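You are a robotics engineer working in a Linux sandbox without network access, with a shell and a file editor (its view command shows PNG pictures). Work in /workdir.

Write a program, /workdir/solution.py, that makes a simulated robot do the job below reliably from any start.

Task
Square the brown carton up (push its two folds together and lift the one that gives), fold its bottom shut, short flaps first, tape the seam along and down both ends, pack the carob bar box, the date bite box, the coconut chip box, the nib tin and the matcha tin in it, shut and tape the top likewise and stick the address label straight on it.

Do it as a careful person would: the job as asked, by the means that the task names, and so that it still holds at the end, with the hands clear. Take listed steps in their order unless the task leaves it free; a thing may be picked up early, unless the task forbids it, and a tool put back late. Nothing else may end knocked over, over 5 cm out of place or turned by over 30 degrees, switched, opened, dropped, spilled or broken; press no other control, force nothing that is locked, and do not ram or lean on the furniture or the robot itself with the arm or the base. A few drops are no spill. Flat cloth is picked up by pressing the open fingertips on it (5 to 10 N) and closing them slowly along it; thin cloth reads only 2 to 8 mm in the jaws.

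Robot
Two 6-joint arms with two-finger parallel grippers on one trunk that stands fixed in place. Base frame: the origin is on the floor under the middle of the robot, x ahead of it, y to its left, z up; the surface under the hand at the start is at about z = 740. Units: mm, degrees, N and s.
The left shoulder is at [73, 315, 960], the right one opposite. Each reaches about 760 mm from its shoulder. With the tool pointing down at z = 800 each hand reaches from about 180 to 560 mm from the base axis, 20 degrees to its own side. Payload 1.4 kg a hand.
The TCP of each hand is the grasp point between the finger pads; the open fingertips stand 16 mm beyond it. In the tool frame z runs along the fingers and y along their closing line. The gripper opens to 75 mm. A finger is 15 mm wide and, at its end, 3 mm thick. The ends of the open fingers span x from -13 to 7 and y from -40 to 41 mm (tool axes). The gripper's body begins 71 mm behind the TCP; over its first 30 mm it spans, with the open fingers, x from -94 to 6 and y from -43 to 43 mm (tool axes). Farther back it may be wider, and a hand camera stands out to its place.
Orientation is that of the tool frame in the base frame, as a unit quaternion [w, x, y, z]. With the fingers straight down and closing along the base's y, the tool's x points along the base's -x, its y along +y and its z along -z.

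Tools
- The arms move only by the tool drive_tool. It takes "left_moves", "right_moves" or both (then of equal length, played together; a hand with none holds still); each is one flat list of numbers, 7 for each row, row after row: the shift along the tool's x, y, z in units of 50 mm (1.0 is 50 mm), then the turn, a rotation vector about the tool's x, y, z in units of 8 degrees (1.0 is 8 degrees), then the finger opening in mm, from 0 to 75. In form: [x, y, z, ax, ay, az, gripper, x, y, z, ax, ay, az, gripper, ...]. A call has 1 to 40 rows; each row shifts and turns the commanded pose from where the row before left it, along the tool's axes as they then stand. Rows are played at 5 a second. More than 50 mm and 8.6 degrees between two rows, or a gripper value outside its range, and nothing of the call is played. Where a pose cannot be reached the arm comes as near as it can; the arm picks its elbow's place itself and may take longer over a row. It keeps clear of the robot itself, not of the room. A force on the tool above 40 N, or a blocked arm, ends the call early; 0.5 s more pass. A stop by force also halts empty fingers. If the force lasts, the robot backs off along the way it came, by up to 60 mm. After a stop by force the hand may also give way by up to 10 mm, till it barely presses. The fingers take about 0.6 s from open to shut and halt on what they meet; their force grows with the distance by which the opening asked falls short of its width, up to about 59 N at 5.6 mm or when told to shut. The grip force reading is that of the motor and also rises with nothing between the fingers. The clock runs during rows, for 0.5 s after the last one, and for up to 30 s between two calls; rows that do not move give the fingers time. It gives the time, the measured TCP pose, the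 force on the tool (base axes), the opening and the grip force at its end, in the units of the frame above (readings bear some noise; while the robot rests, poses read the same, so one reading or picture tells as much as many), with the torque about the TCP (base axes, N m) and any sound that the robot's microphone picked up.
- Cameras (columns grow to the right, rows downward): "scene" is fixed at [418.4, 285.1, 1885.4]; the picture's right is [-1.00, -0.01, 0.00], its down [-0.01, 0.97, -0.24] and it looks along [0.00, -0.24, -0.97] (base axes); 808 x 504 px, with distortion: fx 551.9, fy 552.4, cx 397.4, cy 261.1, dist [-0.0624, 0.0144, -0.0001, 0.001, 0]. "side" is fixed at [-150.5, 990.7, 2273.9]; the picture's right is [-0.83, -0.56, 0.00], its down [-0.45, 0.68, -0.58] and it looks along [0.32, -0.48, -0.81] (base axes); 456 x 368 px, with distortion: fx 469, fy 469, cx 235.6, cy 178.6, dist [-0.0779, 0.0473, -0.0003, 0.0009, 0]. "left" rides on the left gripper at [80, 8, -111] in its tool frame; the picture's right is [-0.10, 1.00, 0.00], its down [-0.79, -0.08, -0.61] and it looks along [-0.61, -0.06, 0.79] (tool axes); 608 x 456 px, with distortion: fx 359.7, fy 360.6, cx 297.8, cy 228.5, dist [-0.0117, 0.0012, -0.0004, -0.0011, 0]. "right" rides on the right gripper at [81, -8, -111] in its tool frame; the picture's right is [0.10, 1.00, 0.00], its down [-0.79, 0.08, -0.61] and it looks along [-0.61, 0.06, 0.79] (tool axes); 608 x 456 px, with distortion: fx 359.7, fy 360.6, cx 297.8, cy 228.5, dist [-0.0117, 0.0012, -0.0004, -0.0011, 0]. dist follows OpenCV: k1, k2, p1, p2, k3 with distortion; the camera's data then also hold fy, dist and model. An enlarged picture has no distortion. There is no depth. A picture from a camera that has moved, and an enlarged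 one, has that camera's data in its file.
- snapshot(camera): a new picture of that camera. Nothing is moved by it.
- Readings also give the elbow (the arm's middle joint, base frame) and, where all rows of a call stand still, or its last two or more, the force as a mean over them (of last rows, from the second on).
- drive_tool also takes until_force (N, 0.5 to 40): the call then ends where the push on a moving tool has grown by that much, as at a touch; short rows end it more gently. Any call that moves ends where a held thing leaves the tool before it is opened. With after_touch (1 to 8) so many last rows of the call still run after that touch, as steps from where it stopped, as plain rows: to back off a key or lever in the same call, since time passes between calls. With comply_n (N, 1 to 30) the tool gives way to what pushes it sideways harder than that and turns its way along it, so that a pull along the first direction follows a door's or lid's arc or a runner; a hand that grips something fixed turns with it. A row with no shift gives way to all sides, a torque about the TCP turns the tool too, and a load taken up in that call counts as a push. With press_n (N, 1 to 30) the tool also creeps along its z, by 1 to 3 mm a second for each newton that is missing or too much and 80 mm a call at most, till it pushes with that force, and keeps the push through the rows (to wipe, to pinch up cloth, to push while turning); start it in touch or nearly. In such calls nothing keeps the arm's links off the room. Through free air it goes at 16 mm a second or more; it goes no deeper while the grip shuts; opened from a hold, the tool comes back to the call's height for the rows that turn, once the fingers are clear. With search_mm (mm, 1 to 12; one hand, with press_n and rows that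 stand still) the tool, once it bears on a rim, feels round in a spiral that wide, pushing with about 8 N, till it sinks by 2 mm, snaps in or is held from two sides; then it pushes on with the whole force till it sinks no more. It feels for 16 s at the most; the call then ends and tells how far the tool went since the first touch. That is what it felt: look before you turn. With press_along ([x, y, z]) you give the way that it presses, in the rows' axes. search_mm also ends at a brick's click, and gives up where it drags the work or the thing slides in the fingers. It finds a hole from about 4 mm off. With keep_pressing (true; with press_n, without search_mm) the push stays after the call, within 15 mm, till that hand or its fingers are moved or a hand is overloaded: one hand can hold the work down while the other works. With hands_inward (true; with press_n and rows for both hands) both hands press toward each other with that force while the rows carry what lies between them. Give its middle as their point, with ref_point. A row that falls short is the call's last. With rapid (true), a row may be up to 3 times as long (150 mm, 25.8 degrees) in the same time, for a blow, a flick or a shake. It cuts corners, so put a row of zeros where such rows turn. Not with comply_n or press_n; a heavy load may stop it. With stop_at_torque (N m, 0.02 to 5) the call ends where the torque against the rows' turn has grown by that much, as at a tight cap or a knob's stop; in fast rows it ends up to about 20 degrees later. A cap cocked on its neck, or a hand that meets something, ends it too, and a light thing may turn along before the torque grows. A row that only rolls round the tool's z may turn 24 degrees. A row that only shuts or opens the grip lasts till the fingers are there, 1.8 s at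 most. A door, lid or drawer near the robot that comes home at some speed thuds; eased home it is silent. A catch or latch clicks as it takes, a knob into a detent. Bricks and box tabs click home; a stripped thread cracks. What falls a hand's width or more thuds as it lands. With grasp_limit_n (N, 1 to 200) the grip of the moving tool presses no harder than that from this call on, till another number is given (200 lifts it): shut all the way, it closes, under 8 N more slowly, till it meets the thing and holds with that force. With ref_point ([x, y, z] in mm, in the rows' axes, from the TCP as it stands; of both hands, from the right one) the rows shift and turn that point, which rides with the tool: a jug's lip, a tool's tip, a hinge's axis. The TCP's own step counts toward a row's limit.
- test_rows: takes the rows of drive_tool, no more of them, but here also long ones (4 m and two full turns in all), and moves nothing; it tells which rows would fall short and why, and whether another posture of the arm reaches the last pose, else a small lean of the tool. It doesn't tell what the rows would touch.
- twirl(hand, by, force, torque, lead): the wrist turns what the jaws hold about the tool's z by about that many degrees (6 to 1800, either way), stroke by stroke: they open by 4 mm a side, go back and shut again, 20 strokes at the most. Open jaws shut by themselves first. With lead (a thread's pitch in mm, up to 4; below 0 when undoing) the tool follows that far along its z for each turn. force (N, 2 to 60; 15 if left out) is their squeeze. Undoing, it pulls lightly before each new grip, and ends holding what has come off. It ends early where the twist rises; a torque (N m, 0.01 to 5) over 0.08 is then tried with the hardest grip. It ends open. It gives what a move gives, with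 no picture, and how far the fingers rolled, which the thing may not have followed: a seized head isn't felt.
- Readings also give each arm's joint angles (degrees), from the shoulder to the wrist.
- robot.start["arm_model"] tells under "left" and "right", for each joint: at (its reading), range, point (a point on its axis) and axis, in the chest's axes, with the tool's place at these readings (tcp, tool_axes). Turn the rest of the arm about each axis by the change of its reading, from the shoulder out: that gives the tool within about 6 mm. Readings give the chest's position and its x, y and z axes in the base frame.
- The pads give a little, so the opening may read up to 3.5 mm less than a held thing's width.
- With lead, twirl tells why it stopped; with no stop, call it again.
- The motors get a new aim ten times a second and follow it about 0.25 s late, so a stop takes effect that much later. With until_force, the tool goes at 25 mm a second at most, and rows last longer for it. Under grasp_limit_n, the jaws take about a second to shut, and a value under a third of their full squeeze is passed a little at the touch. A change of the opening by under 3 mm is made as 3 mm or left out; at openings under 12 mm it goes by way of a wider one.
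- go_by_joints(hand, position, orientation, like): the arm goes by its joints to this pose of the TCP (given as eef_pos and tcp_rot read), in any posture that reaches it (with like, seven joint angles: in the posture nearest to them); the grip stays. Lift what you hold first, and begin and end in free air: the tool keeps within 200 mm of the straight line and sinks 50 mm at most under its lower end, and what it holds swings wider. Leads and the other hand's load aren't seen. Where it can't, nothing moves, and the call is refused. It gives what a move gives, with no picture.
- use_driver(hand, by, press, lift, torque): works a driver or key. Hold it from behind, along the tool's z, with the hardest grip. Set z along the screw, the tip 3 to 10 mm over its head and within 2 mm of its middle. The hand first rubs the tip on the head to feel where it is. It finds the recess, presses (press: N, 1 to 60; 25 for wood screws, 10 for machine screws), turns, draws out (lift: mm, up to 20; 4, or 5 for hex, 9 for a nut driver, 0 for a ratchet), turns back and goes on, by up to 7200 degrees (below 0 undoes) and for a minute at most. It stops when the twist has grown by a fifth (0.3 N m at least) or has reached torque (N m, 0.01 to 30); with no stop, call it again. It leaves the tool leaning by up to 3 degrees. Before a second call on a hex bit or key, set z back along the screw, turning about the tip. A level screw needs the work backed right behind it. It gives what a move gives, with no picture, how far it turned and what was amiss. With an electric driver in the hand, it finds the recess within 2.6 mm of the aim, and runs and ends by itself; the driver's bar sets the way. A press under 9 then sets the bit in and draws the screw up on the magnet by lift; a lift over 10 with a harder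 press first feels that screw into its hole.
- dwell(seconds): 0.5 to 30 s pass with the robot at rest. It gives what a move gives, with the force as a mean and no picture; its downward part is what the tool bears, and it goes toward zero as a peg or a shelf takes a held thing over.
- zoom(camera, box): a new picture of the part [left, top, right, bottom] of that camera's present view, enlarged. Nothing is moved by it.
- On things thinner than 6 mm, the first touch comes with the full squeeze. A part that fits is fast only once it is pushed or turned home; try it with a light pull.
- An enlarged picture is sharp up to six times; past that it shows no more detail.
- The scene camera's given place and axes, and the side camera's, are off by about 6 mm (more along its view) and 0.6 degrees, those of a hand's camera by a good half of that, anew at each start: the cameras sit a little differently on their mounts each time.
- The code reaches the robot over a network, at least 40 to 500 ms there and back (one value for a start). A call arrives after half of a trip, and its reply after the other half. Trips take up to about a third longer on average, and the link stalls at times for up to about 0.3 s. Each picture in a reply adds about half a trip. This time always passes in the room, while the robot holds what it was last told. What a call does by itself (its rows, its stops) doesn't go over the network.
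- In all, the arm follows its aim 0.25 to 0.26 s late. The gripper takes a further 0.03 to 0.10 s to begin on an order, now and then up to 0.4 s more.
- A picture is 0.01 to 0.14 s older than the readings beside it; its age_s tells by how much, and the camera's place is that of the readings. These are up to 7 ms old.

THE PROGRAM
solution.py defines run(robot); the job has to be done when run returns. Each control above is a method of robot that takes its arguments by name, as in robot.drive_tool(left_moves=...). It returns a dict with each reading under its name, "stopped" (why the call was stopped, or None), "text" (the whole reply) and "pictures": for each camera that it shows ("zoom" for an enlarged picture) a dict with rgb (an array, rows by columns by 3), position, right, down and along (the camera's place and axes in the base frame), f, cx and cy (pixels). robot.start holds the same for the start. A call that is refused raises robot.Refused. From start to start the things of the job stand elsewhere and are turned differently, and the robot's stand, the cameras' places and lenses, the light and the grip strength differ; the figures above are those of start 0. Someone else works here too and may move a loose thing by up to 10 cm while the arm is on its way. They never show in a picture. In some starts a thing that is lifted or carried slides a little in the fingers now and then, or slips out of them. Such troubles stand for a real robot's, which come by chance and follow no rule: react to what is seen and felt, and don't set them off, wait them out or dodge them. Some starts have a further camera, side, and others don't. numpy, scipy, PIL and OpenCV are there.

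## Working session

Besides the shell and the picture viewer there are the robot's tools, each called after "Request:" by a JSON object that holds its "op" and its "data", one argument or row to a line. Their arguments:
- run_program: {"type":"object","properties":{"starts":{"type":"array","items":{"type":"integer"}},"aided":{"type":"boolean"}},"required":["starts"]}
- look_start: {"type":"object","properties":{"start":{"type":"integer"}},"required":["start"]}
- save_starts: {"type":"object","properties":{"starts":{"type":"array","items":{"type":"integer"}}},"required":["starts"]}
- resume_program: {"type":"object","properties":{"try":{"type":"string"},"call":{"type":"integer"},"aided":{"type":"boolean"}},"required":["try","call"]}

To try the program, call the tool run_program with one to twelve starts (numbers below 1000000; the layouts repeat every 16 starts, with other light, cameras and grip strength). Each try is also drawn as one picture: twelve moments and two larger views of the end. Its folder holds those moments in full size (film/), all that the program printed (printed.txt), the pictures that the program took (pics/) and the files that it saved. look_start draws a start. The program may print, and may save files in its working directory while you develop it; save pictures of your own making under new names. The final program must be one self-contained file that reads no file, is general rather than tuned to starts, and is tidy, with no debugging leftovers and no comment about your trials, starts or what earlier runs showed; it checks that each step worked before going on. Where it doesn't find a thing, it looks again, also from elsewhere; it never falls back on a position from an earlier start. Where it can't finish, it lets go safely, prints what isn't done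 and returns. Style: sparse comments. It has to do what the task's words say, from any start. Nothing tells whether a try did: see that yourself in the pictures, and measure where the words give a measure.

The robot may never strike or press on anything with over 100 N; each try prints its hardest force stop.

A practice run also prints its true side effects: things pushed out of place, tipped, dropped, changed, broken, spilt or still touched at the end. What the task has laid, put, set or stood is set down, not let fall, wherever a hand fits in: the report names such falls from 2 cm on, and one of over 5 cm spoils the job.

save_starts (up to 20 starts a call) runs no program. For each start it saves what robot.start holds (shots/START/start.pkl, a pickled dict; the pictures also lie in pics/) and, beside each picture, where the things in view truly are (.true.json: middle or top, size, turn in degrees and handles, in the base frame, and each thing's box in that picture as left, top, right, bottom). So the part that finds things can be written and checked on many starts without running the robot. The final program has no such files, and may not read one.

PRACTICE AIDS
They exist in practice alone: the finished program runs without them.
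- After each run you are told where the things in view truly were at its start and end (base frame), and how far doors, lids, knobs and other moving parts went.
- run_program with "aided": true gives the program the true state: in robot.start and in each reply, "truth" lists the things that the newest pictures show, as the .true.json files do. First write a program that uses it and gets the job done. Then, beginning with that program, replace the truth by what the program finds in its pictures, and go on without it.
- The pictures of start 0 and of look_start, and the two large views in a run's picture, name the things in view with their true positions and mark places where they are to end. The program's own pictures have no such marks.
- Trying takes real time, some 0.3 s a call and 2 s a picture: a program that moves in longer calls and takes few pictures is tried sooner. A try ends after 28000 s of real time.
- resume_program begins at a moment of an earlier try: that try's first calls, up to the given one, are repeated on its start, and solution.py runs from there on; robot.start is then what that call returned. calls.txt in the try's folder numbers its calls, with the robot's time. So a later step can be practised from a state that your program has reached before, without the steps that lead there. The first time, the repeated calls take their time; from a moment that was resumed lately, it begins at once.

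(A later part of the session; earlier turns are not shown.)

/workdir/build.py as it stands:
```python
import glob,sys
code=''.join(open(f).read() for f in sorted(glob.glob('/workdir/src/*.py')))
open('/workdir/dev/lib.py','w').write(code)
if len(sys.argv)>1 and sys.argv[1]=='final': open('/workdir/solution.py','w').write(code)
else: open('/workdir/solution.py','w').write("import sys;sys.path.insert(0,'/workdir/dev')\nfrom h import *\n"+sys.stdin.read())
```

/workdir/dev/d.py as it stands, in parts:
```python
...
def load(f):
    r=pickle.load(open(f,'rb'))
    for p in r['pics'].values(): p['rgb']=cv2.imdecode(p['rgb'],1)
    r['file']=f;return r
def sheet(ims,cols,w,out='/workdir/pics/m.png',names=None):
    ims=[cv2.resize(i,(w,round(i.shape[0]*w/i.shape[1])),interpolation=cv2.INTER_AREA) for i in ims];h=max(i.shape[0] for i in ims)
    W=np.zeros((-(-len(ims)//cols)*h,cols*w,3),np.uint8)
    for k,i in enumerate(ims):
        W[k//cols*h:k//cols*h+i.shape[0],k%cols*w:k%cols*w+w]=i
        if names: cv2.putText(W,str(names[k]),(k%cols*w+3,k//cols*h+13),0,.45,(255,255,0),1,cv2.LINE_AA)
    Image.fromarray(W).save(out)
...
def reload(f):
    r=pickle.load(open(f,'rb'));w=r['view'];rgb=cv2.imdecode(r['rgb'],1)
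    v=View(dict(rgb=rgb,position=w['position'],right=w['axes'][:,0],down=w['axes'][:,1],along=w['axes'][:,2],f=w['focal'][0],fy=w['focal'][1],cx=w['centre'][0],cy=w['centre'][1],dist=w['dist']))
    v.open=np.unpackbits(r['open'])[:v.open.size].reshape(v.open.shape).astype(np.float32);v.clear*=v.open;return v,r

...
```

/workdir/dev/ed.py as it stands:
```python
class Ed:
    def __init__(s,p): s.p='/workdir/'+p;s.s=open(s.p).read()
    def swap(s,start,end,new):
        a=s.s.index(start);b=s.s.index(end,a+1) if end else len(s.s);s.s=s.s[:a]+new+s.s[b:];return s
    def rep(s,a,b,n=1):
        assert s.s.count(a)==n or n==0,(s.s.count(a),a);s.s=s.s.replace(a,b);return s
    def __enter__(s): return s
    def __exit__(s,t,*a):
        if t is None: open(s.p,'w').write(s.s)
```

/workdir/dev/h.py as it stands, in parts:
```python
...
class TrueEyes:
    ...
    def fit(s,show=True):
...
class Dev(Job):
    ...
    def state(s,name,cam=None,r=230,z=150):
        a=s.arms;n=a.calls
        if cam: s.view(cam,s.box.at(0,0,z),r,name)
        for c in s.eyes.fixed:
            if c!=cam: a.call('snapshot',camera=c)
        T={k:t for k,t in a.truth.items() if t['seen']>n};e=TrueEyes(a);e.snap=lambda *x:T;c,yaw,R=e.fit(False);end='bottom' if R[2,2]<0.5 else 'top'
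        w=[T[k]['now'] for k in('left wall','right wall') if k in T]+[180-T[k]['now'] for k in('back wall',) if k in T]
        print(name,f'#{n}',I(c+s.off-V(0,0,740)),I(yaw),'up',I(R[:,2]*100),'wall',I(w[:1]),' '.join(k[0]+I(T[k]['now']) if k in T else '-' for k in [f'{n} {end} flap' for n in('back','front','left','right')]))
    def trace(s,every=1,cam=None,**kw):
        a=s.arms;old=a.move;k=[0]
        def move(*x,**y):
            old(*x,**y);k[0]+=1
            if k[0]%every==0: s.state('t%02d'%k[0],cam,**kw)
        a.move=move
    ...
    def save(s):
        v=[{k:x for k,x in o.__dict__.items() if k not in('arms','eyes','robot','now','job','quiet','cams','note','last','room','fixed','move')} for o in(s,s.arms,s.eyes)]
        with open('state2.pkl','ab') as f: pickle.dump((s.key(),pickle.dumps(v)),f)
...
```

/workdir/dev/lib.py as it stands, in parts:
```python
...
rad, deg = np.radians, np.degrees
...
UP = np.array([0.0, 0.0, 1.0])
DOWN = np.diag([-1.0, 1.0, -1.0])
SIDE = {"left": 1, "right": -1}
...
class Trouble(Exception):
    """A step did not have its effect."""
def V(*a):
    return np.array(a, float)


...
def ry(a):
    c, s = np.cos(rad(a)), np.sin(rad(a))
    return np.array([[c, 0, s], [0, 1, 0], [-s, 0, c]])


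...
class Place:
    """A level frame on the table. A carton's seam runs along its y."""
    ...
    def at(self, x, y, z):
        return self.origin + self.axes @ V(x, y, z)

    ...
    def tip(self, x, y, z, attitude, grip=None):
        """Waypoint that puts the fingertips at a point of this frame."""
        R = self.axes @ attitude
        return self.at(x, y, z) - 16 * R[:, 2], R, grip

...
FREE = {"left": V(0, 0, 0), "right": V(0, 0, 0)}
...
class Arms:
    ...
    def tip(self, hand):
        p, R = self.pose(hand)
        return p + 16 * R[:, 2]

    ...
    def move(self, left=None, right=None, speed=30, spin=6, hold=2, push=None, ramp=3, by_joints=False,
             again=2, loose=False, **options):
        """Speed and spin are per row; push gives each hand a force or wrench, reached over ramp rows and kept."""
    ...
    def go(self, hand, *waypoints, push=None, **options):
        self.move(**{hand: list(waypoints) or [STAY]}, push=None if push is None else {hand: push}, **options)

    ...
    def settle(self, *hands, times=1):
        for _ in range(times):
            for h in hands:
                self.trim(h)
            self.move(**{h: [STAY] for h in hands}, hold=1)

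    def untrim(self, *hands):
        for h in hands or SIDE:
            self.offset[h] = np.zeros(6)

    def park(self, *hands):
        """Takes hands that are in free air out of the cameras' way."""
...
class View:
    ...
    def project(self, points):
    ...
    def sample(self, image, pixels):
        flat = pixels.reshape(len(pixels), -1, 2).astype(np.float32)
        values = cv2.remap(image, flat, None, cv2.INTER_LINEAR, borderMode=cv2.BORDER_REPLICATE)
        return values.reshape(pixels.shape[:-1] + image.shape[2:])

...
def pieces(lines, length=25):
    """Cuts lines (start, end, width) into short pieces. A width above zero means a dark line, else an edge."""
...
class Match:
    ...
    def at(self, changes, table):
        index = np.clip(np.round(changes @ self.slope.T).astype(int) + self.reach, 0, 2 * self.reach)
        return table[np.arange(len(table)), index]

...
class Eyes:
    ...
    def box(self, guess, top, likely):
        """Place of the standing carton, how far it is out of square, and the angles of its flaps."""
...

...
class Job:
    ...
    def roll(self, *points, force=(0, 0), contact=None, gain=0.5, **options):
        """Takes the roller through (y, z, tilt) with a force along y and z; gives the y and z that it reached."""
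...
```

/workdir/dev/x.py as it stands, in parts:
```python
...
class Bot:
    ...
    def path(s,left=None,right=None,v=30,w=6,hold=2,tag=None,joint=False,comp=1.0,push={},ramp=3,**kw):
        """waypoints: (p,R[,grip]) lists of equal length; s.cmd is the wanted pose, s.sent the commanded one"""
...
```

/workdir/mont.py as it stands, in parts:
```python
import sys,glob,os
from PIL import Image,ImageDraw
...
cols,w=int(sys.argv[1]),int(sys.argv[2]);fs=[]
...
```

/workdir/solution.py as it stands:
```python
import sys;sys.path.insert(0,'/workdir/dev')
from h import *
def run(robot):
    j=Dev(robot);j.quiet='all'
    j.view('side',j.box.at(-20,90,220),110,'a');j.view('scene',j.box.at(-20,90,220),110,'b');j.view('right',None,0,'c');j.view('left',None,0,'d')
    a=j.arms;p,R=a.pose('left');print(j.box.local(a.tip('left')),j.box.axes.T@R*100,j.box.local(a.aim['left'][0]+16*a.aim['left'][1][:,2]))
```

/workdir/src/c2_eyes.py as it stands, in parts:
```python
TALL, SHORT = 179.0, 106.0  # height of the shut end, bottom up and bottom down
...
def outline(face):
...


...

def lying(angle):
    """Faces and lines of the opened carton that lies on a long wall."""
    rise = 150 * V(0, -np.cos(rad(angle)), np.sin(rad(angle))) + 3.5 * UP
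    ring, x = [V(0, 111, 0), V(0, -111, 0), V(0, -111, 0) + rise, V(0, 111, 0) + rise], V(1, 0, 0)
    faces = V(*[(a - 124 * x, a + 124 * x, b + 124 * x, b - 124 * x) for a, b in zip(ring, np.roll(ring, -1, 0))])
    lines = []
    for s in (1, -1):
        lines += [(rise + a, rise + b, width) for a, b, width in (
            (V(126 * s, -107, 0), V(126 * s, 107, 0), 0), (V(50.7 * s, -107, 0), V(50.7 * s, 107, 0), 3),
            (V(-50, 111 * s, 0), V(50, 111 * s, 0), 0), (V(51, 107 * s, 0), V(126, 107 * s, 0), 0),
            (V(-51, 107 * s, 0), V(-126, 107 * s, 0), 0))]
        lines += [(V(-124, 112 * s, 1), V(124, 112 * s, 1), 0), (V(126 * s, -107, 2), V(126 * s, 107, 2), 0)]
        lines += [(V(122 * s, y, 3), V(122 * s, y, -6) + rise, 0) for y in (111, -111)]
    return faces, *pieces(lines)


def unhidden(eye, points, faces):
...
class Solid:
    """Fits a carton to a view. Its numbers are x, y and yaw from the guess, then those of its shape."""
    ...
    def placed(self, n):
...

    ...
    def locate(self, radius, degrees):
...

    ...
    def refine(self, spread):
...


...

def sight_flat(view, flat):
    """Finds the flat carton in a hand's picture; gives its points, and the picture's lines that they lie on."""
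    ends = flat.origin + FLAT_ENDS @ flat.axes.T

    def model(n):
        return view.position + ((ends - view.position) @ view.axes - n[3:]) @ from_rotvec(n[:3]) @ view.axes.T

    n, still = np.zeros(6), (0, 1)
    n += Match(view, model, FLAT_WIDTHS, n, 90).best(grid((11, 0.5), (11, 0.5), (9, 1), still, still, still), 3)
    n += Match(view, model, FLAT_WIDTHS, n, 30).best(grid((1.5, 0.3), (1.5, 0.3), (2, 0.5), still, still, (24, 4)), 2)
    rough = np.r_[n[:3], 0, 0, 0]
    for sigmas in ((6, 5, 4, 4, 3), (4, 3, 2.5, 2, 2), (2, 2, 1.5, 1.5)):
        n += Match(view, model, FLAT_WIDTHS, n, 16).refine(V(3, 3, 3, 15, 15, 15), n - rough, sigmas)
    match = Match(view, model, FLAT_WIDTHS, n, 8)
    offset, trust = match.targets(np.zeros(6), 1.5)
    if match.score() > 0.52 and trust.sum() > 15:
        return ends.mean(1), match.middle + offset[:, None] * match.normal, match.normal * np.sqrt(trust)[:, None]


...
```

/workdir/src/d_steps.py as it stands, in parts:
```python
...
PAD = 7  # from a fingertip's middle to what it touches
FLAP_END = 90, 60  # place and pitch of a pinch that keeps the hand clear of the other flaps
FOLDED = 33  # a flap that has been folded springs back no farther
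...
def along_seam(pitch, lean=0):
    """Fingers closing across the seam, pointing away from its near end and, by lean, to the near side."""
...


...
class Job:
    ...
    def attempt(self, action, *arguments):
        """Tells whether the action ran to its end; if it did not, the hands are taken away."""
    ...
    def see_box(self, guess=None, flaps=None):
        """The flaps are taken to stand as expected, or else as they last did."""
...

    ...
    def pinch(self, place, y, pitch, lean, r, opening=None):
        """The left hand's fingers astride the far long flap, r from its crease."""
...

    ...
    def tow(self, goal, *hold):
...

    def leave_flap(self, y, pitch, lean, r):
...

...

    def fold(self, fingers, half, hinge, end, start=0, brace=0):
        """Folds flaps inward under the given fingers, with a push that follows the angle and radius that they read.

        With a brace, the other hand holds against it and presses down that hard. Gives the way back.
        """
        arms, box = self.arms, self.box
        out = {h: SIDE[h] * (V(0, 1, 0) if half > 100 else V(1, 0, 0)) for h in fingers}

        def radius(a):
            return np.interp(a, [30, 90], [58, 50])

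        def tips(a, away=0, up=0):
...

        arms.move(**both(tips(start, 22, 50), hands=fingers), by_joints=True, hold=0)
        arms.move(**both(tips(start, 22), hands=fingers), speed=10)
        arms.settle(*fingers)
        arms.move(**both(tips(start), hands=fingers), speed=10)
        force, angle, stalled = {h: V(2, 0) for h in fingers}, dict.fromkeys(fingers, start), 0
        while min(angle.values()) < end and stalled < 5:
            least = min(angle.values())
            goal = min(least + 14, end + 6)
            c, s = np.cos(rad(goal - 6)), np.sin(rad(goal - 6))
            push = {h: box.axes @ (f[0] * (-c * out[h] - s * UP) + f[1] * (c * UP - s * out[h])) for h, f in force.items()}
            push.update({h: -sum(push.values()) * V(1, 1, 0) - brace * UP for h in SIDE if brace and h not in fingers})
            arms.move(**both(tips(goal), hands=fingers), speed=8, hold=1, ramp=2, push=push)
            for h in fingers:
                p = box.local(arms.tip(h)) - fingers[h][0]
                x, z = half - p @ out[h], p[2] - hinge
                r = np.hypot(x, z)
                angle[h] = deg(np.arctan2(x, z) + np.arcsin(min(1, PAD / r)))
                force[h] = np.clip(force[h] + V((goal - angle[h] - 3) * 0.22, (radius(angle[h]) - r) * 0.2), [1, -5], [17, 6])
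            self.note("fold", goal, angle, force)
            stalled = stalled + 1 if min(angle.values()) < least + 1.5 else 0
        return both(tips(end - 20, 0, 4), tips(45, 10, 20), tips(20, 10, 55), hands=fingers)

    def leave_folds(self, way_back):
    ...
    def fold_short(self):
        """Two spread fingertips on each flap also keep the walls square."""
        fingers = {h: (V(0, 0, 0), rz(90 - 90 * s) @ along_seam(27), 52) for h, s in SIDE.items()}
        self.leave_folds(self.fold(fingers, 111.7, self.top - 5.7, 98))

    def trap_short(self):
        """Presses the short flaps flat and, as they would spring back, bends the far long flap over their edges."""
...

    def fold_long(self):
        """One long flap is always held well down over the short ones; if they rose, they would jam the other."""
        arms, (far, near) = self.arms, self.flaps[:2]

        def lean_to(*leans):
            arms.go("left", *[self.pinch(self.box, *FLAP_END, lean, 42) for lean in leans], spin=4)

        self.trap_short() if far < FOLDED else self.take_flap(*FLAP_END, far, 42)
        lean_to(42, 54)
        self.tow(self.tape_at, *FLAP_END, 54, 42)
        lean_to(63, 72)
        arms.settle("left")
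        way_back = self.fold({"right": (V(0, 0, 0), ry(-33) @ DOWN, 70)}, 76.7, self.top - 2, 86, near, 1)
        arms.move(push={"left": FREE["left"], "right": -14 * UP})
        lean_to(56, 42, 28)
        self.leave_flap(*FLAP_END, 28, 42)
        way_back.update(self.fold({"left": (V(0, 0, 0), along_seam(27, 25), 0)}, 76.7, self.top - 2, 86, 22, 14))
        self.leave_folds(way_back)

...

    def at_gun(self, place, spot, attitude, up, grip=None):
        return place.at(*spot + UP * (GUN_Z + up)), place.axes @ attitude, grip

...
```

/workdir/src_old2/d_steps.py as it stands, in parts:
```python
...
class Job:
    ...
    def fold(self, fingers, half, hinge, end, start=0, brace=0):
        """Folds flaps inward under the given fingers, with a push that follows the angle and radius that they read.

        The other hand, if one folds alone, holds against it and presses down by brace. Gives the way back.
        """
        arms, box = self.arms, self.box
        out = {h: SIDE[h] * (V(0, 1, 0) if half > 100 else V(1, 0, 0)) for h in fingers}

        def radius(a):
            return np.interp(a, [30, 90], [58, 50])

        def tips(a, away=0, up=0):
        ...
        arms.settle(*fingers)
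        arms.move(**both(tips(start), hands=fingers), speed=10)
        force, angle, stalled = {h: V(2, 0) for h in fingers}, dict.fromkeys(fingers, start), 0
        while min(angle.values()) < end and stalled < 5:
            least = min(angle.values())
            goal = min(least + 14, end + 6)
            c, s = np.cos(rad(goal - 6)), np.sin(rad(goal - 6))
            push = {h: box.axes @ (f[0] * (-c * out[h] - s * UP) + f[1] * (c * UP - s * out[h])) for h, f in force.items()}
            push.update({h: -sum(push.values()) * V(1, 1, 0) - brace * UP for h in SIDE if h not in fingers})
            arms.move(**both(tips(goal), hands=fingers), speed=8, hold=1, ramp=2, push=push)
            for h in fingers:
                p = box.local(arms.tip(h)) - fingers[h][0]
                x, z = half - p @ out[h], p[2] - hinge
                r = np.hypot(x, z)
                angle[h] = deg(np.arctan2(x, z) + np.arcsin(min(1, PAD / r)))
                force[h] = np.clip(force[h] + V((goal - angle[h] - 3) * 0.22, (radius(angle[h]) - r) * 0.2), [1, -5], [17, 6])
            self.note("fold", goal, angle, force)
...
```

View /workdir/pics/m.png

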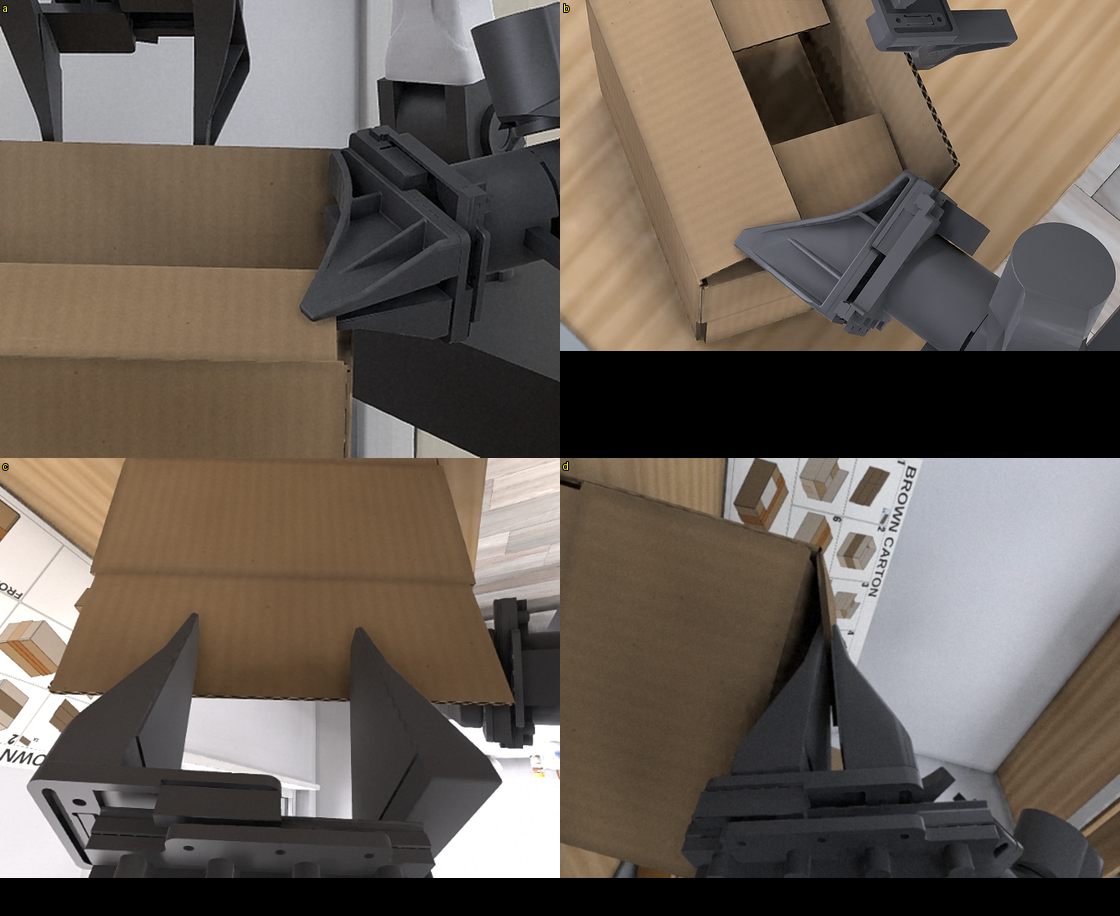

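```bash
cd /workdir && python - <<'E'
import sys;sys.path.insert(0,'dev')
from ed import Ed
with Ed('src/d_steps.py') as e:
    e.rep('start=0, brace=0):','start=0, brace=None):')
    e.rep('for h in SIDE if brace and h not in fingers})','for h in SIDE if h not in fingers})')
    e.rep('start=0, brace=None):','start=0, brace=0):')
    e.rep('''        With a brace, the other hand holds against it and presses down that hard. Gives the way back.''','''        The other hand, if one folds alone, holds against it and presses down by brace. Gives the way back.''')
    e.swap('    def fold_long(self):','    def at_gun(','''    def crease_far(self):
        """Bends the far long flap so far that, let go, it keeps the short ones down."""
        def lean_to(*leans, hold=0):
            self.arms.go("left", *[self.pinch(self.box, *FLAP_END, lean, 42) for lean in leans], spin=4, hold=hold)

        self.trap_short()
        lean_to(40, 50)
        self.tow(self.tape_at, *FLAP_END, 50, 42)
        lean_to(60, 70, hold=20)
        lean_to(56, 42, 28, hold=2)
        self.leave_flap(*FLAP_END, 28, 42)
        self.arms.park("left")

    def fold_long(self):
        """The far flap goes first, against a brace on the near wall; pressed flat, it frees the near one of the short ones."""
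        arms, (far, near) = self.arms, self.flaps[:2]

        def wall(away, up=0):
            return self.box.tip(-78.5 - PAD - away, 0, self.top - 20 + up, ry(-46) @ DOWN, 70)

        arms.go("right", wall(45, 70), by_joints=True, hold=0)
        arms.go("right", wall(18), speed=15)
        arms.settle("right")
        arms.go("right", wall(0), speed=6)
        way_back = self.fold({"left": (V(0, 0, 0), along_seam(27, 25), 0)}, 76.7, self.top - 2, 86, far - 3)
        arms.move(push={"left": -16 * UP, "right": FREE["right"]})
        arms.untrim("right")
        arms.go("right", wall(25), wall(30, 70), speed=15, hold=0)
        way_back.update(self.fold({"right": (V(0, 0, 0), ry(-33) @ DOWN, 70)}, 76.7, self.top - 2, 86, near, 16))
        self.leave_folds(way_back)

    def fold_flaps(self):
        """Folds the short flaps, then the long ones, going by what the flaps are seen to do."""
        for _ in range(9):
            far, near, short = *self.flaps[:2], min(self.flaps[2:])
            if short < FOLDED < max(far, near):
                break
            if min(far, near) > FOLDED:
                return
            if short < FOLDED:
                place, action, outcome = self.fold_at, self.fold_short, [0, 0, 55, 55]
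            elif far < 18:
                place, action, outcome = self.fold_at, self.crease_far, [30, near, 82, 86]
            else:
                place, action, outcome = self.tape_at, self.fold_long, [47, 47, 86, 86]
            self.place(place, 22, 8)
            self.attempt(action)
            self.see_box(flaps=outcome)
        raise Trouble("the flaps would not stay folded")

''')
E
python build.py <<'E'
def run(robot):
    j=Dev(robot);j.quiet='all'
    j.do('crease_far',lambda:j.see_box(flaps=[30,0,82,86]))
    j.trace(3,'side',r=200,z=190)
    j.do('fold_long',lambda:j.see_box(flaps=[47,47,85,85]))
E
```

```text
(no output)
```

Request:
{"op": "resume_program", "data": {
  "try": "107_start9",
  "call": 150,
  "aided": true
}}

```text
start 9: the program ran to its end; ended at 429 s after 95 calls; force stops 0; side effects: none; picture: runs/116_start9/film.png
truly, at the start (base frame, mm): brown carton middle [396.0, -24.0, 742.0], turned -99.0 degrees; carob bar box middle [319.0, 270.0, 764.0], turned -92.0 degrees; brown carton inside top [352.0, -18.0, 818.0], turned -99.0 degrees; date bite box middle [399.0, 267.0, 766.0], turned -92.0 degrees; coconut chip box middle [474.0, 265.0, 766.0], turned -92.0 degrees; nib tin middle [547.0, 308.0, 767.0], turned -92.0 degrees; matcha tin middle [544.0, 218.0, 767.0], turned -92.0 degrees; address label middle [749.0, -386.0, 815.0], turned -64.0 degrees; brown carton front bottom flap middle [308.0, -11.0, 742.0], turned to 0.0 degrees (shut 90.0, open 0.0); brown carton left bottom flap middle [317.0, 23.0, 748.0], turned to 0.0 degrees (shut 90.0, open 0.0); brown carton back bottom flap middle [285.0, -159.0, 751.0], turned to 0.0 degrees (shut 90.0, open 0.0); brown carton left wall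 middle [401.0, 10.0, 748.0], turned to 2.0 degrees (shut 90.0, open 0.0); brown carton back wall middle [373.0, -172.0, 751.0], turned to 178.0 degrees (shut 90.0, open 0.0); brown carton front top flap middle [484.0, -38.0, 742.0], turned to 0.0 degrees (shut 90.0, open 0.0); brown carton left top flap middle [485.0, -3.0, 748.0], turned to 0.0 degrees (shut 90.0, open 0.0); brown carton back top flap middle [461.0, -186.0, 751.0], turned to 0.0 degrees (shut 90.0, open 0.0)
truly, at the end (base frame, mm): brown carton middle [388.0, -82.0, 866.0], turned -29.0 degrees; carob bar box middle [319.0, 270.0, 764.0], turned -92.0 degrees; brown carton inside top [426.0, -15.0, 911.0], turned -29.0 degrees; date bite box middle [399.0, 267.0, 766.0], turned -92.0 degrees; coconut chip box middle [474.0, 265.0, 766.0], turned -92.0 degrees; nib tin middle [547.0, 308.0, 767.0], turned -92.0 degrees; matcha tin middle [544.0, 218.0, 767.0], turned -92.0 degrees; address label middle [749.0, -386.0, 815.0], turned -64.0 degrees; red tape gun middle [459.0, -457.0, 777.0], turned 39.0 degrees; tape gun board middle [451.0, -445.0, 744.0], turned -77.0 degrees; brown carton front bottom flap middle [403.0, -56.0, 941.0], turned to 51.6 degrees (shut 90.0, open 0.0); snack board middle [429.0, 266.0, 744.0], turned -92.0 degrees; brown carton front top flap middle [388.0, -82.0, 778.0], turned to -1.0 degrees (shut 90.0, open 0.0)
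truly, parts that move: brown carton front bottom flap turns from 90 (shut) to 0 (open) degrees: 0 at the start, -4.2 to 90.3 on the way, 51.6 at the end; brown carton left bottom flap turns from 90 (shut) to 0 (open) degrees: 0 at the start, 0 to 100.3 on the way, 88.6 at the end; brown carton back bottom flap turns from 90 (shut) to 0 (open) degrees: 0 at the start, 0 to 90.3 on the way, 52.8 at the end; brown carton left wall turns from 90 (shut) to 0 (open) degrees: 2 at the start, 2 to 89.5 on the way, 87.8 at the end; brown carton back wall turns from 90 (shut) to 0 (open) degrees: 178 at the start, 90.5 to 178 on the way, 92.2 at the end; brown carton front top flap turns from 90 (shut) to 0 (open) degrees: 0 at the start, -3.7 to 2.1 on the way, -1 at the end; brown carton left top flap turns from 90 (shut) to 0 (open) degrees: 0 at the start, 0 to 0.8 on the way, 0.8 at the end; brown carton back top flap turns from 90 (shut) to 0 (open) degrees: 0 at the start, 0 to 3.4 on the way, 1.1 at the end
resumed at 150 err 0.0
t03 #177 441,-18,126 60 up 0,0,-100 wall 88 b28 f-1 l81 r88
t06 #183 441,-18,126 60 up 0,0,-100 wall 88 b28 f0 l81 r88
t09 #188 440,-22,126 60 up 0,0,-100 wall 88 b30 f3 l81 r88
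t12 #193 439,-22,125 60 up 0,0,-100 wall 88 b36 f3 l82 r88
t15 #198 439,-22,125 60 up 0,0,-100 wall 88 b47 f4 l84 r89
t18 #203 440,-22,125 60 up 0,0,-100 wall 87 b90 f3 l90 r90
t21 #208 440,-21,125 60 up 0,0,-100 wall 87 b90 f1 l90 r90
t24 #213 441,-20,125 60 up 0,-1,-100 wall 87 b90 f8 l90 r90
t27 #218 442,-18,125 60 up 0,-1,-100 wall 87 b90 f15 l90 r90
t30 #223 441,-20,125 60 up 0,-1,-100 wall 87 b90 f32 l90 r90
t33 #228 440,-21,125 60 up 0,0,-100 wall 87 b90 f81 l90 r90
t36 #233 442,-16,125 60 up -1,0,-100 wall 87 b90 f90 l90 r90
t39 #238 444,-14,125 60 up 0,0,-100 wall 87 b90 f90 l90 r90
```

```bash
cd /workdir && cat $(ls -d runs/* | tail -1)/log.txt | cut -c1-120 | head -50 | paste -sd'|'
```

```text
#159 flap 3|== crease_far done #173 t349|#174 saw carton scene 441,-19,60 -1 30,-2,74,92 0.84 err 0,-1,0 true l88 b28 f-1 l81 r88|== <lambda> done #174 t349|#190 fold 41 33 3,0|#191 fold 47 36 5,0|#192 fold 50 38 7,0|#195 fold 52 40 9,0|#196 fold 54 43 11,-1|#197 fold 57 46 12,-1|#200 fold 60 50 14,-1|#201 fold 64 59 14,-1|#202 fold 73 87 11,-2|#215 fold 12 8 2,1|#216 fold 22 12 4,2|#217 fold 26 14 6,4|#220 fold 28 17 7,4|#221 fold 31 20 9,5|#222 fold 34 24 11,6|#225 fold 38 32 12,6|#226 fold 46 43 11,6|#227 fold 57 57 11,6|#230 fold 71 75 9,6|#231 fold 89 84 10,6|#232 fold 92 85 11,6|#235 fold 92 85 12,6|#236 fold 92 85 12,5|#237 fold 92 86 13,5|#240 fold 92 86 14,4|== fold_long done #244 t429|#245 saw carton scene 442,-20,60 -2 54,54,78,93 0.83 err 0,-2,0 true l88 b53 f52 l89 r89|== <lambda> done #245 t429
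```

```bash
cd /workdir && python - <<'E'
import sys;sys.path.insert(0,'dev')
from ed import Ed
with Ed('src/d_steps.py') as e:
    e.rep('self.top - 20 + up, ry(-46)','self.top - 28 + up, ry(-50)')
    e.rep('76.7, self.top - 2, 86,','76.7, self.top - 2, 81,',2)
    e.rep('goal = min(least + 14, end + 6)','goal = min(least + 14, end + 9)')
    e.rep('111.7, self.top - 5.7, 98)','111.7, self.top - 5.7, 97)')
    e.rep('[1, -5], [17, 6])','[1, -5], [20, 6])')
E
python build.py <<'E'
def run(robot):
    j=Dev(robot);j.quiet='all'
    j.do('tape',lambda:j.state('taped','side',r=170,z=120),'turn_over',lambda:j.state('turned','side'),'pack',lambda:j.state('packed','scene',r=150,z=100),'fold_flaps','tape',lambda:j.state('taped2','side',r=170,z=80),'gun_back','take_label','lay_label','press_label',lambda:j.state('end','scene',r=150,z=100))
E
```

```text
(no output)
```

Request:
{"op": "resume_program", "data": {
  "try": "116_start9",
  "call": 245,
  "aided": true
}}

```text
start 9: the program ran to its end; ended at 891 s after 203 calls; force stops 0; side effects: matcha tin is still touched; picture: runs/117_start9/film.png
truly, at the start (base frame, mm): brown carton middle [396.0, -24.0, 742.0], turned -99.0 degrees; carob bar box middle [319.0, 270.0, 764.0], turned -92.0 degrees; brown carton inside top [352.0, -18.0, 818.0], turned -99.0 degrees; date bite box middle [399.0, 267.0, 766.0], turned -92.0 degrees; coconut chip box middle [474.0, 265.0, 766.0], turned -92.0 degrees; nib tin middle [547.0, 308.0, 767.0], turned -92.0 degrees; matcha tin middle [544.0, 218.0, 767.0], turned -92.0 degrees; address label middle [749.0, -386.0, 815.0], turned -64.0 degrees; brown carton front bottom flap middle [308.0, -11.0, 742.0], turned to 0.0 degrees (shut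 90.0, open 0.0); brown carton left bottom flap middle [317.0, 23.0, 748.0], turned to 0.0 degrees (shut 90.0, open 0.0); brown carton back bottom flap middle [285.0, -159.0, 751.0], turned to 0.0 degrees (shut 90.0, open 0.0); brown carton left wall middle [401.0, 10.0, 748.0], turned to 2.0 degrees (shut 90.0, open 0.0); brown carton back wall middle [373.0, -172.0, 751.0], turned to 178.0 degrees (shut 90.0, open 0.0); brown carton front top flap middle [484.0, -38.0, 742.0], turned to 0.0 degrees (shut 90.0, open 0.0); brown carton left top flap middle [485.0, -3.0, 748.0], turned to 0.0 degrees (shut 90.0, open 0.0); brown carton back top flap middle [461.0, -186.0, 751.0], turned to 0.0 degrees (shut 90.0, open 0.0)
truly, at the end (base frame, mm): brown carton middle [291.0, -31.0, 792.0], turned 104.0 degrees; carob bar box middle [399.0, -24.0, 763.0], turned 104.0 degrees; brown carton inside top [366.0, -12.0, 748.0], turned 104.0 degrees; date bite box middle [329.0, -38.0, 764.0], turned 105.0 degrees; coconut chip box middle [324.0, -36.0, 800.0], turned 103.0 degrees; nib tin middle [408.0, -53.0, 798.0], turned 105.0 degrees; matcha tin middle [546.0, 218.0, 803.0], turned -92.0 degrees; address label middle [749.0, -386.0, 815.0], turned -64.0 degrees; snack board middle [428.0, 266.0, 744.0], turned -92.0 degrees; brown carton back wall middle [439.0, 12.0, 792.0], turned to 92.3 degrees (shut 90.0, open 0.0); brown carton right wall middle [338.0, 99.0, 792.0], turned to 87.7 degrees (shut 90.0, open 0.0); brown carton back top flap middle [438.0, 11.0, 881.0], turned to 1.2 degrees (shut 90.0, open 0.0); brown carton right top flap middle [338.0, 99.0, 877.0], turned to 0.2 degrees (shut 90.0, open 0.0); brown carton right bottom flap middle [349.0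, 62.0, 746.0], turned to 89.8 degrees (shut 90.0, open 0.0); brown carton back bottom flap middle [402.0, 2.0, 742.0], turned to 90.1 degrees (shut 90.0, open 0.0); brown carton front bottom flap middle [328.0, -22.0, 742.0], turned to 90.1 degrees (shut 90.0, open 0.0)
truly, parts that move: brown carton front bottom flap turns from 90 (shut) to 0 (open) degrees: 0 at the start, -4.2 to 90.3 on the way, 90.1 at the end; brown carton left bottom flap turns from 90 (shut) to 0 (open) degrees: 0 at the start, 0 to 100.3 on the way, 89.8 at the end; brown carton back bottom flap turns from 90 (shut) to 0 (open) degrees: 0 at the start, 0 to 90.3 on the way, 90.1 at the end; brown carton left wall turns from 90 (shut) to 0 (open) degrees: 2 at the start, 2 to 89.5 on the way, 87.7 at the end; brown carton back wall turns from 90 (shut) to 0 (open) degrees: 178 at the start, 90.5 to 178 on the way, 92.3 at the end; brown carton front top flap turns from 90 (shut) to 0 (open) degrees: 0 at the start, -3.7 to 3.4 on the way, 1.4 at the end; brown carton left top flap turns from 90 (shut) to 0 (open) degrees: 0 at the start, -4.5 to 0.8 on the way, -1.5 at the end; brown carton back top flap turns from 90 (shut) to 0 (open) degrees: 0 at the start, -2.1 to 6.5 on the way, 1.2 at the end
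resumed at 245 err 0.7
taped #317 440,-18,125 60 up 0,-1,-100 wall  - f90 - -
turned #342 384,-160,54 90 up 0,1,100 wall  - f2 - -
#448 FAILED END the left hand cannot reach there ['pack', 'pick', 'go', 'move', 'move']
```

```bash
cd /workdir && cat $(ls -d runs/* | tail -1)/log.txt | grep -v " fold " | cut -c1-120 | head -120 | paste -sd'|'
```

```text
#246 saw tape gun scene 470,-459,38 0.84 err -4,0,-1|#250 saw below right 466,-459,39 0.71 err -4,0,1|#252 handle 22|#262 shut -1,57,-1|#264 roll -150,-10,10 0,0 -> -6,-139,-17 |#265 roll -145,-45,10 0,0 -> -1,-145,-47 |#266 roll -136,-62,10 0,0 -> -2,-134,-63 |#267 roll -122,-62,10 3,0 -> 3,-128,-61 |#268 roll -128,-62,10 8,0 -> 7,-126,-59 |#269 roll -131,-44,10 8,0 -> 5,-127,-45 |#270 roll -130,-28,10 8,0 -> 3,-127,-29 rip|#271 roll -130,-12,10 8,0 -> 2,-126,-11 |#272 roll -130,-4,10 2,0 -> 3,-130,-5 |#273 roll -128,2,10 2,0 -> 2,-130,-1 |#274 roll -122,8,10 2,0 -> 3,-129,7 |#275 roll -122,14,10 2,0 -> 4,-122,17 |#276 roll -122,20,10 2,0 -> 0,-109,21 |#277 roll -108,23,10 1,0 -> 0,-96,23 |#278 roll -88,12,10 2,-7 -> 6,-81,19 rip|#279 roll -68,19,6 1,-7 -> 3,-75,19 rip|#280 roll -34,19,0 1,-7 -> 0,-33,19 rip|#286 roll -5,19,-10 0,-7 -> 0,-14,19 rip|#287 roll 20,19,-22 0,-7 -> 1,20,19 rip rip|#288 roll 45,19,-35 0,-7 -> 2,48,19 rip|#289 roll 75,19,-50 0,-7 -> 1,77,20 rip rip|#290 roll 96,20,-57 0,-7 -> 1,97,20 rip|#291 roll 103,18,-57 0,-4 -> 1,102,21 |#292 roll 109,18,-57 0,-4 -> -3,118,0 |#293 roll 116,-8,-57 -3,-1 -> -4,114,-12 |#294 roll 117,-14,-57 -8,0 -> -4,112,-11 rip|#295 roll 115,-34,-57 -8,0 -> 1,111,-25 |#296 roll 114,-54,-57 -8,0 -> 3,112,-49 rip|#297 roll 116,-54,-50 -5,0 -> 3,112,-51 |#298 roll 116,-54,-43 -5,0 -> 2,112,-51 |#299 roll 116,-54,-36 -5,0 -> 3,114,-50 snap|#300 roll 112,75,-25 0,0 -> -10,109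,63 |#315 saw tape gun scene 469,-462,36 0.84 err -4,-1,-2|#316 MISSED carton scene 442,-22,60 -1 -4,55,-14,28 0.73 err 0,-3,0 true - - f90 - -|#317 saw carton scene 442,-21,60 -1 38,54,-13,28 0.76 err 2,-3,-1 true - - f90 - -|== tape done #317 t574|== <lambda> done #320 t574|#342 saw carton scene 413,-13,64 3 3,1,0,1 0.86 err 0,1,-1 true l88 b2 f2 l1 r0|== turn_over done #342 t660|== <lambda> done #344 t660|#348 flap 3|#355 saw carton scene 381,-11,13 2 1,2,1,2 0.88 err -2,-1,-1 true l88 b1 f1 l1 r0|#356 saw carob bar box scene 336,266,177 0.75 err 2,-2,-1|#360 saw below left 335,262,178 0.68 err -1,-4,1|#361 lag 0,-1,21|#363 width 50 50|#372 stow 32,-28,31 49|#377 saw date bite box scene 415,263,178 0.69 err 1,-2,0|#381 saw below left 415,261,178 0.74 err 0,-2,0|#382 lag 1,0,21|#384 width 47 48|#393 stow -35,-28,29 47|#398 saw coconut chip box scene 489,260,177 0.73 err 0,-3,-1|#402 saw below left 491,259,177 0.89 err 2,-1,0|#403 lag 1,0,21|#405 width 44 45|#406 !! reach left -1 491,255,971 6,39,53,89,104,93|#414 stow -32,-29,63 44|#419 saw nib tin scene 563,302,177 0.79 err 1,-4,-1|#419 !! reach left 2 563,297,880 2,62,32,86,110,89|#423 saw below left 565,304,177 0.86 err 2,2,0|#424 lag 3,1,19|#426 width 52 54|#427 !! reach left -24 565,300,971 0,61,15,103,104,87|#435 stow 35,-60,56 52|#440 saw matcha tin scene 560,213,177 0.75 err 1,-3,-1|#440 !! reach left -8 560,209,880 11,71,15,96,106,98|#444 saw below left 563,216,177 0.81 err 3,3,0|#445 lag -1,1,22|#447 width 52 54|#448 !! reach left -29 563,212,971 10,62,15,105,104,97|#448 FAILED END the left hand cannot reach there ['pack', 'pick', 'go', 'move', 'move']
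```

```bash
cd /workdir && cat dev/d.py dev/t6.py && python - <<'E'
import pickle,cv2,numpy as np
from PIL import Image
d=pickle.load(open('runs/117_start9/saw_0316_carton.pkl','rb'));Image.fromarray(cv2.imdecode(d['rgb'],-1)).save('runs/117_start9/s316.png')
E
python mont.py 2 600 taped s316
```

```text
"""offline data helpers"""
import sys;sys.path.insert(0,'/workdir/dev')
from h import *
def load(f):
    r=pickle.load(open(f,'rb'))
    for p in r['pics'].values(): p['rgb']=cv2.imdecode(p['rgb'],1)
    r['file']=f;return r
def sheet(ims,cols,w,out='/workdir/pics/m.png',names=None):
    ims=[cv2.resize(i,(w,round(i.shape[0]*w/i.shape[1])),interpolation=cv2.INTER_AREA) for i in ims];h=max(i.shape[0] for i in ims)
    W=np.zeros((-(-len(ims)//cols)*h,cols*w,3),np.uint8)
    for k,i in enumerate(ims):
        W[k//cols*h:k//cols*h+i.shape[0],k%cols*w:k%cols*w+w]=i
        if names: cv2.putText(W,str(names[k]),(k%cols*w+3,k//cols*h+13),0,.45,(255,255,0),1,cv2.LINE_AA)
    Image.fromarray(W).save(out)
def true_flat(T):
    """precise flat pose from all listed parts"""
    M={'brown carton':(0,0),'front top flap':(89,0),'front bottom flap':(-89,0),'back wall':(0,-150),'back top flap':(89,-150),'back bottom flap':(-89,-150),
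       'left wall':(0,35.2),'left top flap':(85,35.2),'left bottom flap':(-85,35.2),'right wall':(0,-185),'right top flap':(85,-185),'right bottom flap':(-85,-185)}
    ks=[k for k in M if k in T];A=np.array([complex(*M[k]) for k in ks]);B=np.array([complex(*T[k]['centre'][:2]) for k in ks])
    r=np.sum((B-B.mean())*np.conj(A-A.mean()));r/=abs(r);o=B.mean()-r*A.mean()
    return Place(o.real,o.imag,deg(np.angle(r)))
def draw(img,c,segs,col=(0,255,0)):
    for a,b in segs:
        P=np.linspace(a,b,12)
        if ((P-c['position'])@c['along']).min()<20: continue
        cv2.polylines(img,[np.round(project(c,P)*8).astype(np.int32)],False,col,1,cv2.LINE_AA,3)
    return img
def ortho(c,F,z,xr,yr,k,step=20):
    y,x=np.meshgrid(np.arange(yr[1],yr[0],-1/k),np.arange(xr[1],xr[0],-1/k))
    P=np.stack([x,y,0*x+z],-1)@F.axes.T+F.origin
    uv=project(c,P).astype(np.float32);im=cv2.remap(c['rgb'],uv[...,0],uv[...,1],cv2.INTER_CUBIC)
    for v in range(yr[0],yr[1],step): u=min(im.shape[1]-1,int((yr[1]-v)*k));cv2.putText(im,str(v),(u-10,10),0,.35,(255,255,255));im[12:20,u]=255
    for v in range(xr[0],xr[1],step): u=min(im.shape[0]-1,int((xr[1]-v)*k));cv2.putText(im,str(v),(12,u+4),0,.35,(255,255,255));im[u,:10]=255
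    return im
def true_view(c,r):
    """camera data shifted so that the flat carton lies at its true place"""
    F=true_flat(r['truth']);v=View(c);W=FLAT_ENDS@F.axes.T+F.origin;o=F.origin
    def model(n): return (W-o)@rz(n[2]).T*(1+n[3]/100)+o+V(n[0],n[1],0)
    n=np.zeros(4);n=n+Match(v,model,FLAT_WIDTHS,n,60).best(grid((30,1),(30,1),(1.5,.5),(0,1)),2)
    for _ in range(2): n=n+Match(v,model,FLAT_WIDTHS,n,10).refine(V(20,20,2,2),n,(3,2,1.5,1.5))
    return n,o

def reload(f):
    r=pickle.load(open(f,'rb'));w=r['view'];rgb=cv2.imdecode(r['rgb'],1)
    v=View(dict(rgb=rgb,position=w['position'],right=w['axes'][:,0],down=w['axes'][:,1],along=w['axes'][:,2],f=w['focal'][0],fy=w['focal'][1],cx=w['centre'][0],cy=w['centre'][1],dist=w['dist']))
    v.open=np.unpackbits(r['open'])[:v.open.size].reshape(v.open.shape).astype(np.float32);v.clear*=v.open;return v,r

def overlay(v,r,found=None):
    f=found or r['found'];im=v.rgb.copy()
    so=Solid(v,lying,f[0],[f[1]]) if len(f)==2 else Solid(v,lambda s,*a:standing(r['top'],s,a),f[0],[f[1],*f[2]])
    F,E,_=so.placed(so.n)
    for e in v.project(E[unhidden(v.position,E.mean(1),F)]): cv2.line(im,*np.round(e).astype(int).tolist(),(0,255,0),1,cv2.LINE_AA)
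    return im,so
from d import *
import time
from multiprocessing import Pool
def one(f):
    v,r=reload(f);T=r['truth'];t0=time.time()
    try:
        e=TrueEyes(None);e.snap=lambda *x:T;c,yaw,R=e.fit(False)
    except Exception: return
    if 'brown carton' not in T or len([k for k in T if 'flap' in k or 'wall' in k])<6: return
    end='bottom' if R[2,2]<0.5 else 'top';fl=[T[k]['now'] if k in T else np.nan for k in[f'{n} {end} flap' for n in('back','front','left','right')]]
    if end=='top': fl=[fl[i] for i in(0,1,3,2)]
    w=([T[k]['now'] for k in('left wall','right wall') if k in T]+[180-T[k]['now'] for k in('back wall',) if k in T]+[np.nan])[0]
    c=c+r['off'];rng=np.random.default_rng(1);g=Place(*c[:2]+rng.uniform(-20,20,2),yaw+rng.uniform(-8,8));rad_=42 if v.scale(c)>1 and r['cam']=='scene' else 130
    if r['what']=='opened carton': (p,a),sc=fit_tube(v,Place(*g.origin[:2],wrap(g.yaw,180)),rad_);o=I(a)
    else:
        exp=[0 if not x>30 else 48 if x<70 else 90 for x in fl[:2]]+[0 if not x>30 else 55 if x<70 else 88 for x in fl[2:]]
        (p,sh,an),sc=fit_box(v,g,rad_,r['top'],exp);o=I(90+sh)+' '+I(an)
    return f"{f[14:-11]} {r['what'][0]} {r['cam']} {rad_} old {r['score']:.2f} new {sc:.2f} err {I([*(p.origin-c)[:2],wrap(p.yaw-yaw,180)])} {o} | {w:.0f} "+','.join('%.0f'%x for x in fl)+' %.0fs'%(time.time()-t0)
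if __name__=='__main__':
    fs=sorted(f for a in sys.argv[1:] for f in glob.glob(f'/workdir/runs/{a}*/saw_*carton.pkl'))
    with Pool(2) as P:
        for o in P.imap(one,fs):
            if o:print(o)
/workdir/runs/117_start9 (1200, 491)Traceback (most recent call last):
  File "<stdin>", line 3, in <module>
ModuleNotFoundError: No module named 'lib'
```

View /workdir/pics/m.png

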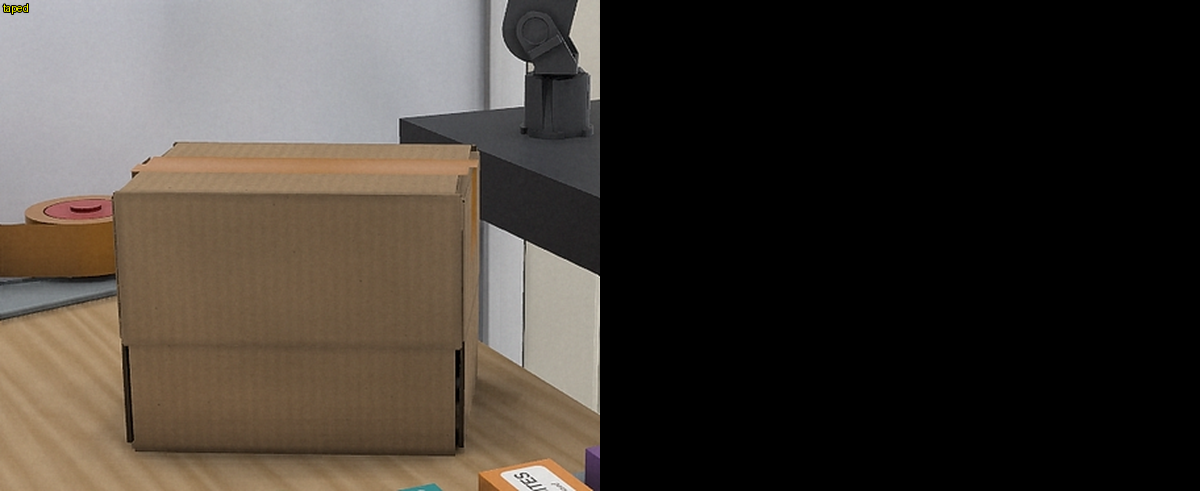

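```bash
cd /workdir && python - <<'E'
import sys;sys.path.insert(0,'dev')
from ed import Ed
with Ed('src/c2_eyes.py') as e:
    e.rep('''def lying(angle):''','''def shut(top, shear):
    """Faces and lines of the carton with its upper end shut."""
    ring = V((78, 113, 0), (-78, 113, 0), (-78, -113, 0), (78, -113, 0)) @ V((1, np.sin(rad(shear)), 0), (0, 1, 0), (0, 0, 1))
    lid = ring + (top - 1) * UP
    walls = [V(a, b, b + (top - 1) * UP, a + (top - 1) * UP) for a, b in zip(ring, np.roll(ring, -1, 0))]
    return V(lid, *walls), *pieces([line for wall in walls for line in outline(wall)[:3]])


def lying(angle):''')
    e.rep('''def sight_flat(''','''def fit_shut(view, guess, radius, top):
    fits = []
    for shear in (0, -4, 4):
        solid = Solid(view, lambda shear: shut(top, shear), guess, [shear])
        solid.locate(radius, 18)
        fits.append(solid.refine([2]))
    return max(fits, key=lambda fit: fit[1])


def sight_flat(''')
E
echo | python build.py; cd dev; python - <<'E'
from d import *
ims=[]
for f in('117_start9/saw_0316','117_start9/saw_0317','116_start9/saw_0245'):
  v,r=reload(f'../runs/{f}_carton.pkl')
  for g in (Place(430,-5,55),Place(470,-40,70)):
    p,s=fit_shut(v,g,42,TALL);print(p,s)
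  im=v.rgb.copy();so=Solid(v,lambda s:shut(TALL,s),p,[0]);F,E,_=so.placed(so.n)
  for e in v.project(E[unhidden(v.position,E.mean(1),F)]): cv2.line(im,*np.round(e).astype(int).tolist(),(0,255,0),1,cv2.LINE_AA)
  ims.append(im)
  xs=np.arange(-70,71,7);P=np.array([[p.at(x,y,TALL) for x in xs] for y in range(-100,101,20)]);c=v.sample(v.colour,v.project(P)).mean(0);print((c.T*100).round(),v.wood)
sheet(ims[::2],2,600)
E
```

```text
441,-21,60 0.8076934728442091
442,-21,60 0.8068768811598847
[[501. 500. 501. 501. 502. 503. 502. 506. 507. 508. 508. 509. 509. 509. 501. 501. 501. 501. 501. 501. 500.]
 [ 38.  39.  39.  39.  39.  39.  39.  57.  56.  55.  54.  54.  54.  53.  39.  40.  40.  40.  39.  39.  39.]
 [  5.   5.   5.   5.   5.   5.   5.   4.   4.   3.   3.   3.   3.   2.   5.   5.   5.   5.   5.   5.   5.]] 0.3959931
441,-21,60 0.8376866828981402
441,-21,60 0.8347961654883216
[[494. 494. 495. 495. 495. 496. 496. 499. 500. 501. 501. 501. 502. 502. 493. 494. 494. 494. 494. 494. 493.]
 [ 38.  39.  39.  39.  39.  39.  39.  57.  56.  55.  55.  55.  54.  54.  40.  40.  40.  40.  39.  39.  39.]
 [  5.   5.   6.   5.   5.   5.   5.   4.   3.   3.   3.   3.   2.   2.   6.   5.   5.   6.   5.   5.   5.]] 0.40070105
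443,-20,60 0.7971757697435169
442,-20,60 0.7990093522650478
[[495. 495. 496. 497. 498. 493. 497. 421. 437. 439. 438. 439. 498. 495. 494. 493. 492. 492. 499. 499. 497.]
 [ 39.  40.  40.  40.  40.  40.  38.  44.  44.  44.  46.  45.  38.  40.  40.  40.  40.  41.  39.  39.  40.]
 [  5.   5.   5.   5.   5.   5.   5.   5.   6.   6.   7.   7.   4.   5.   5.   5.   5.   5.   5.   4.   5.]] 0.3958079
```

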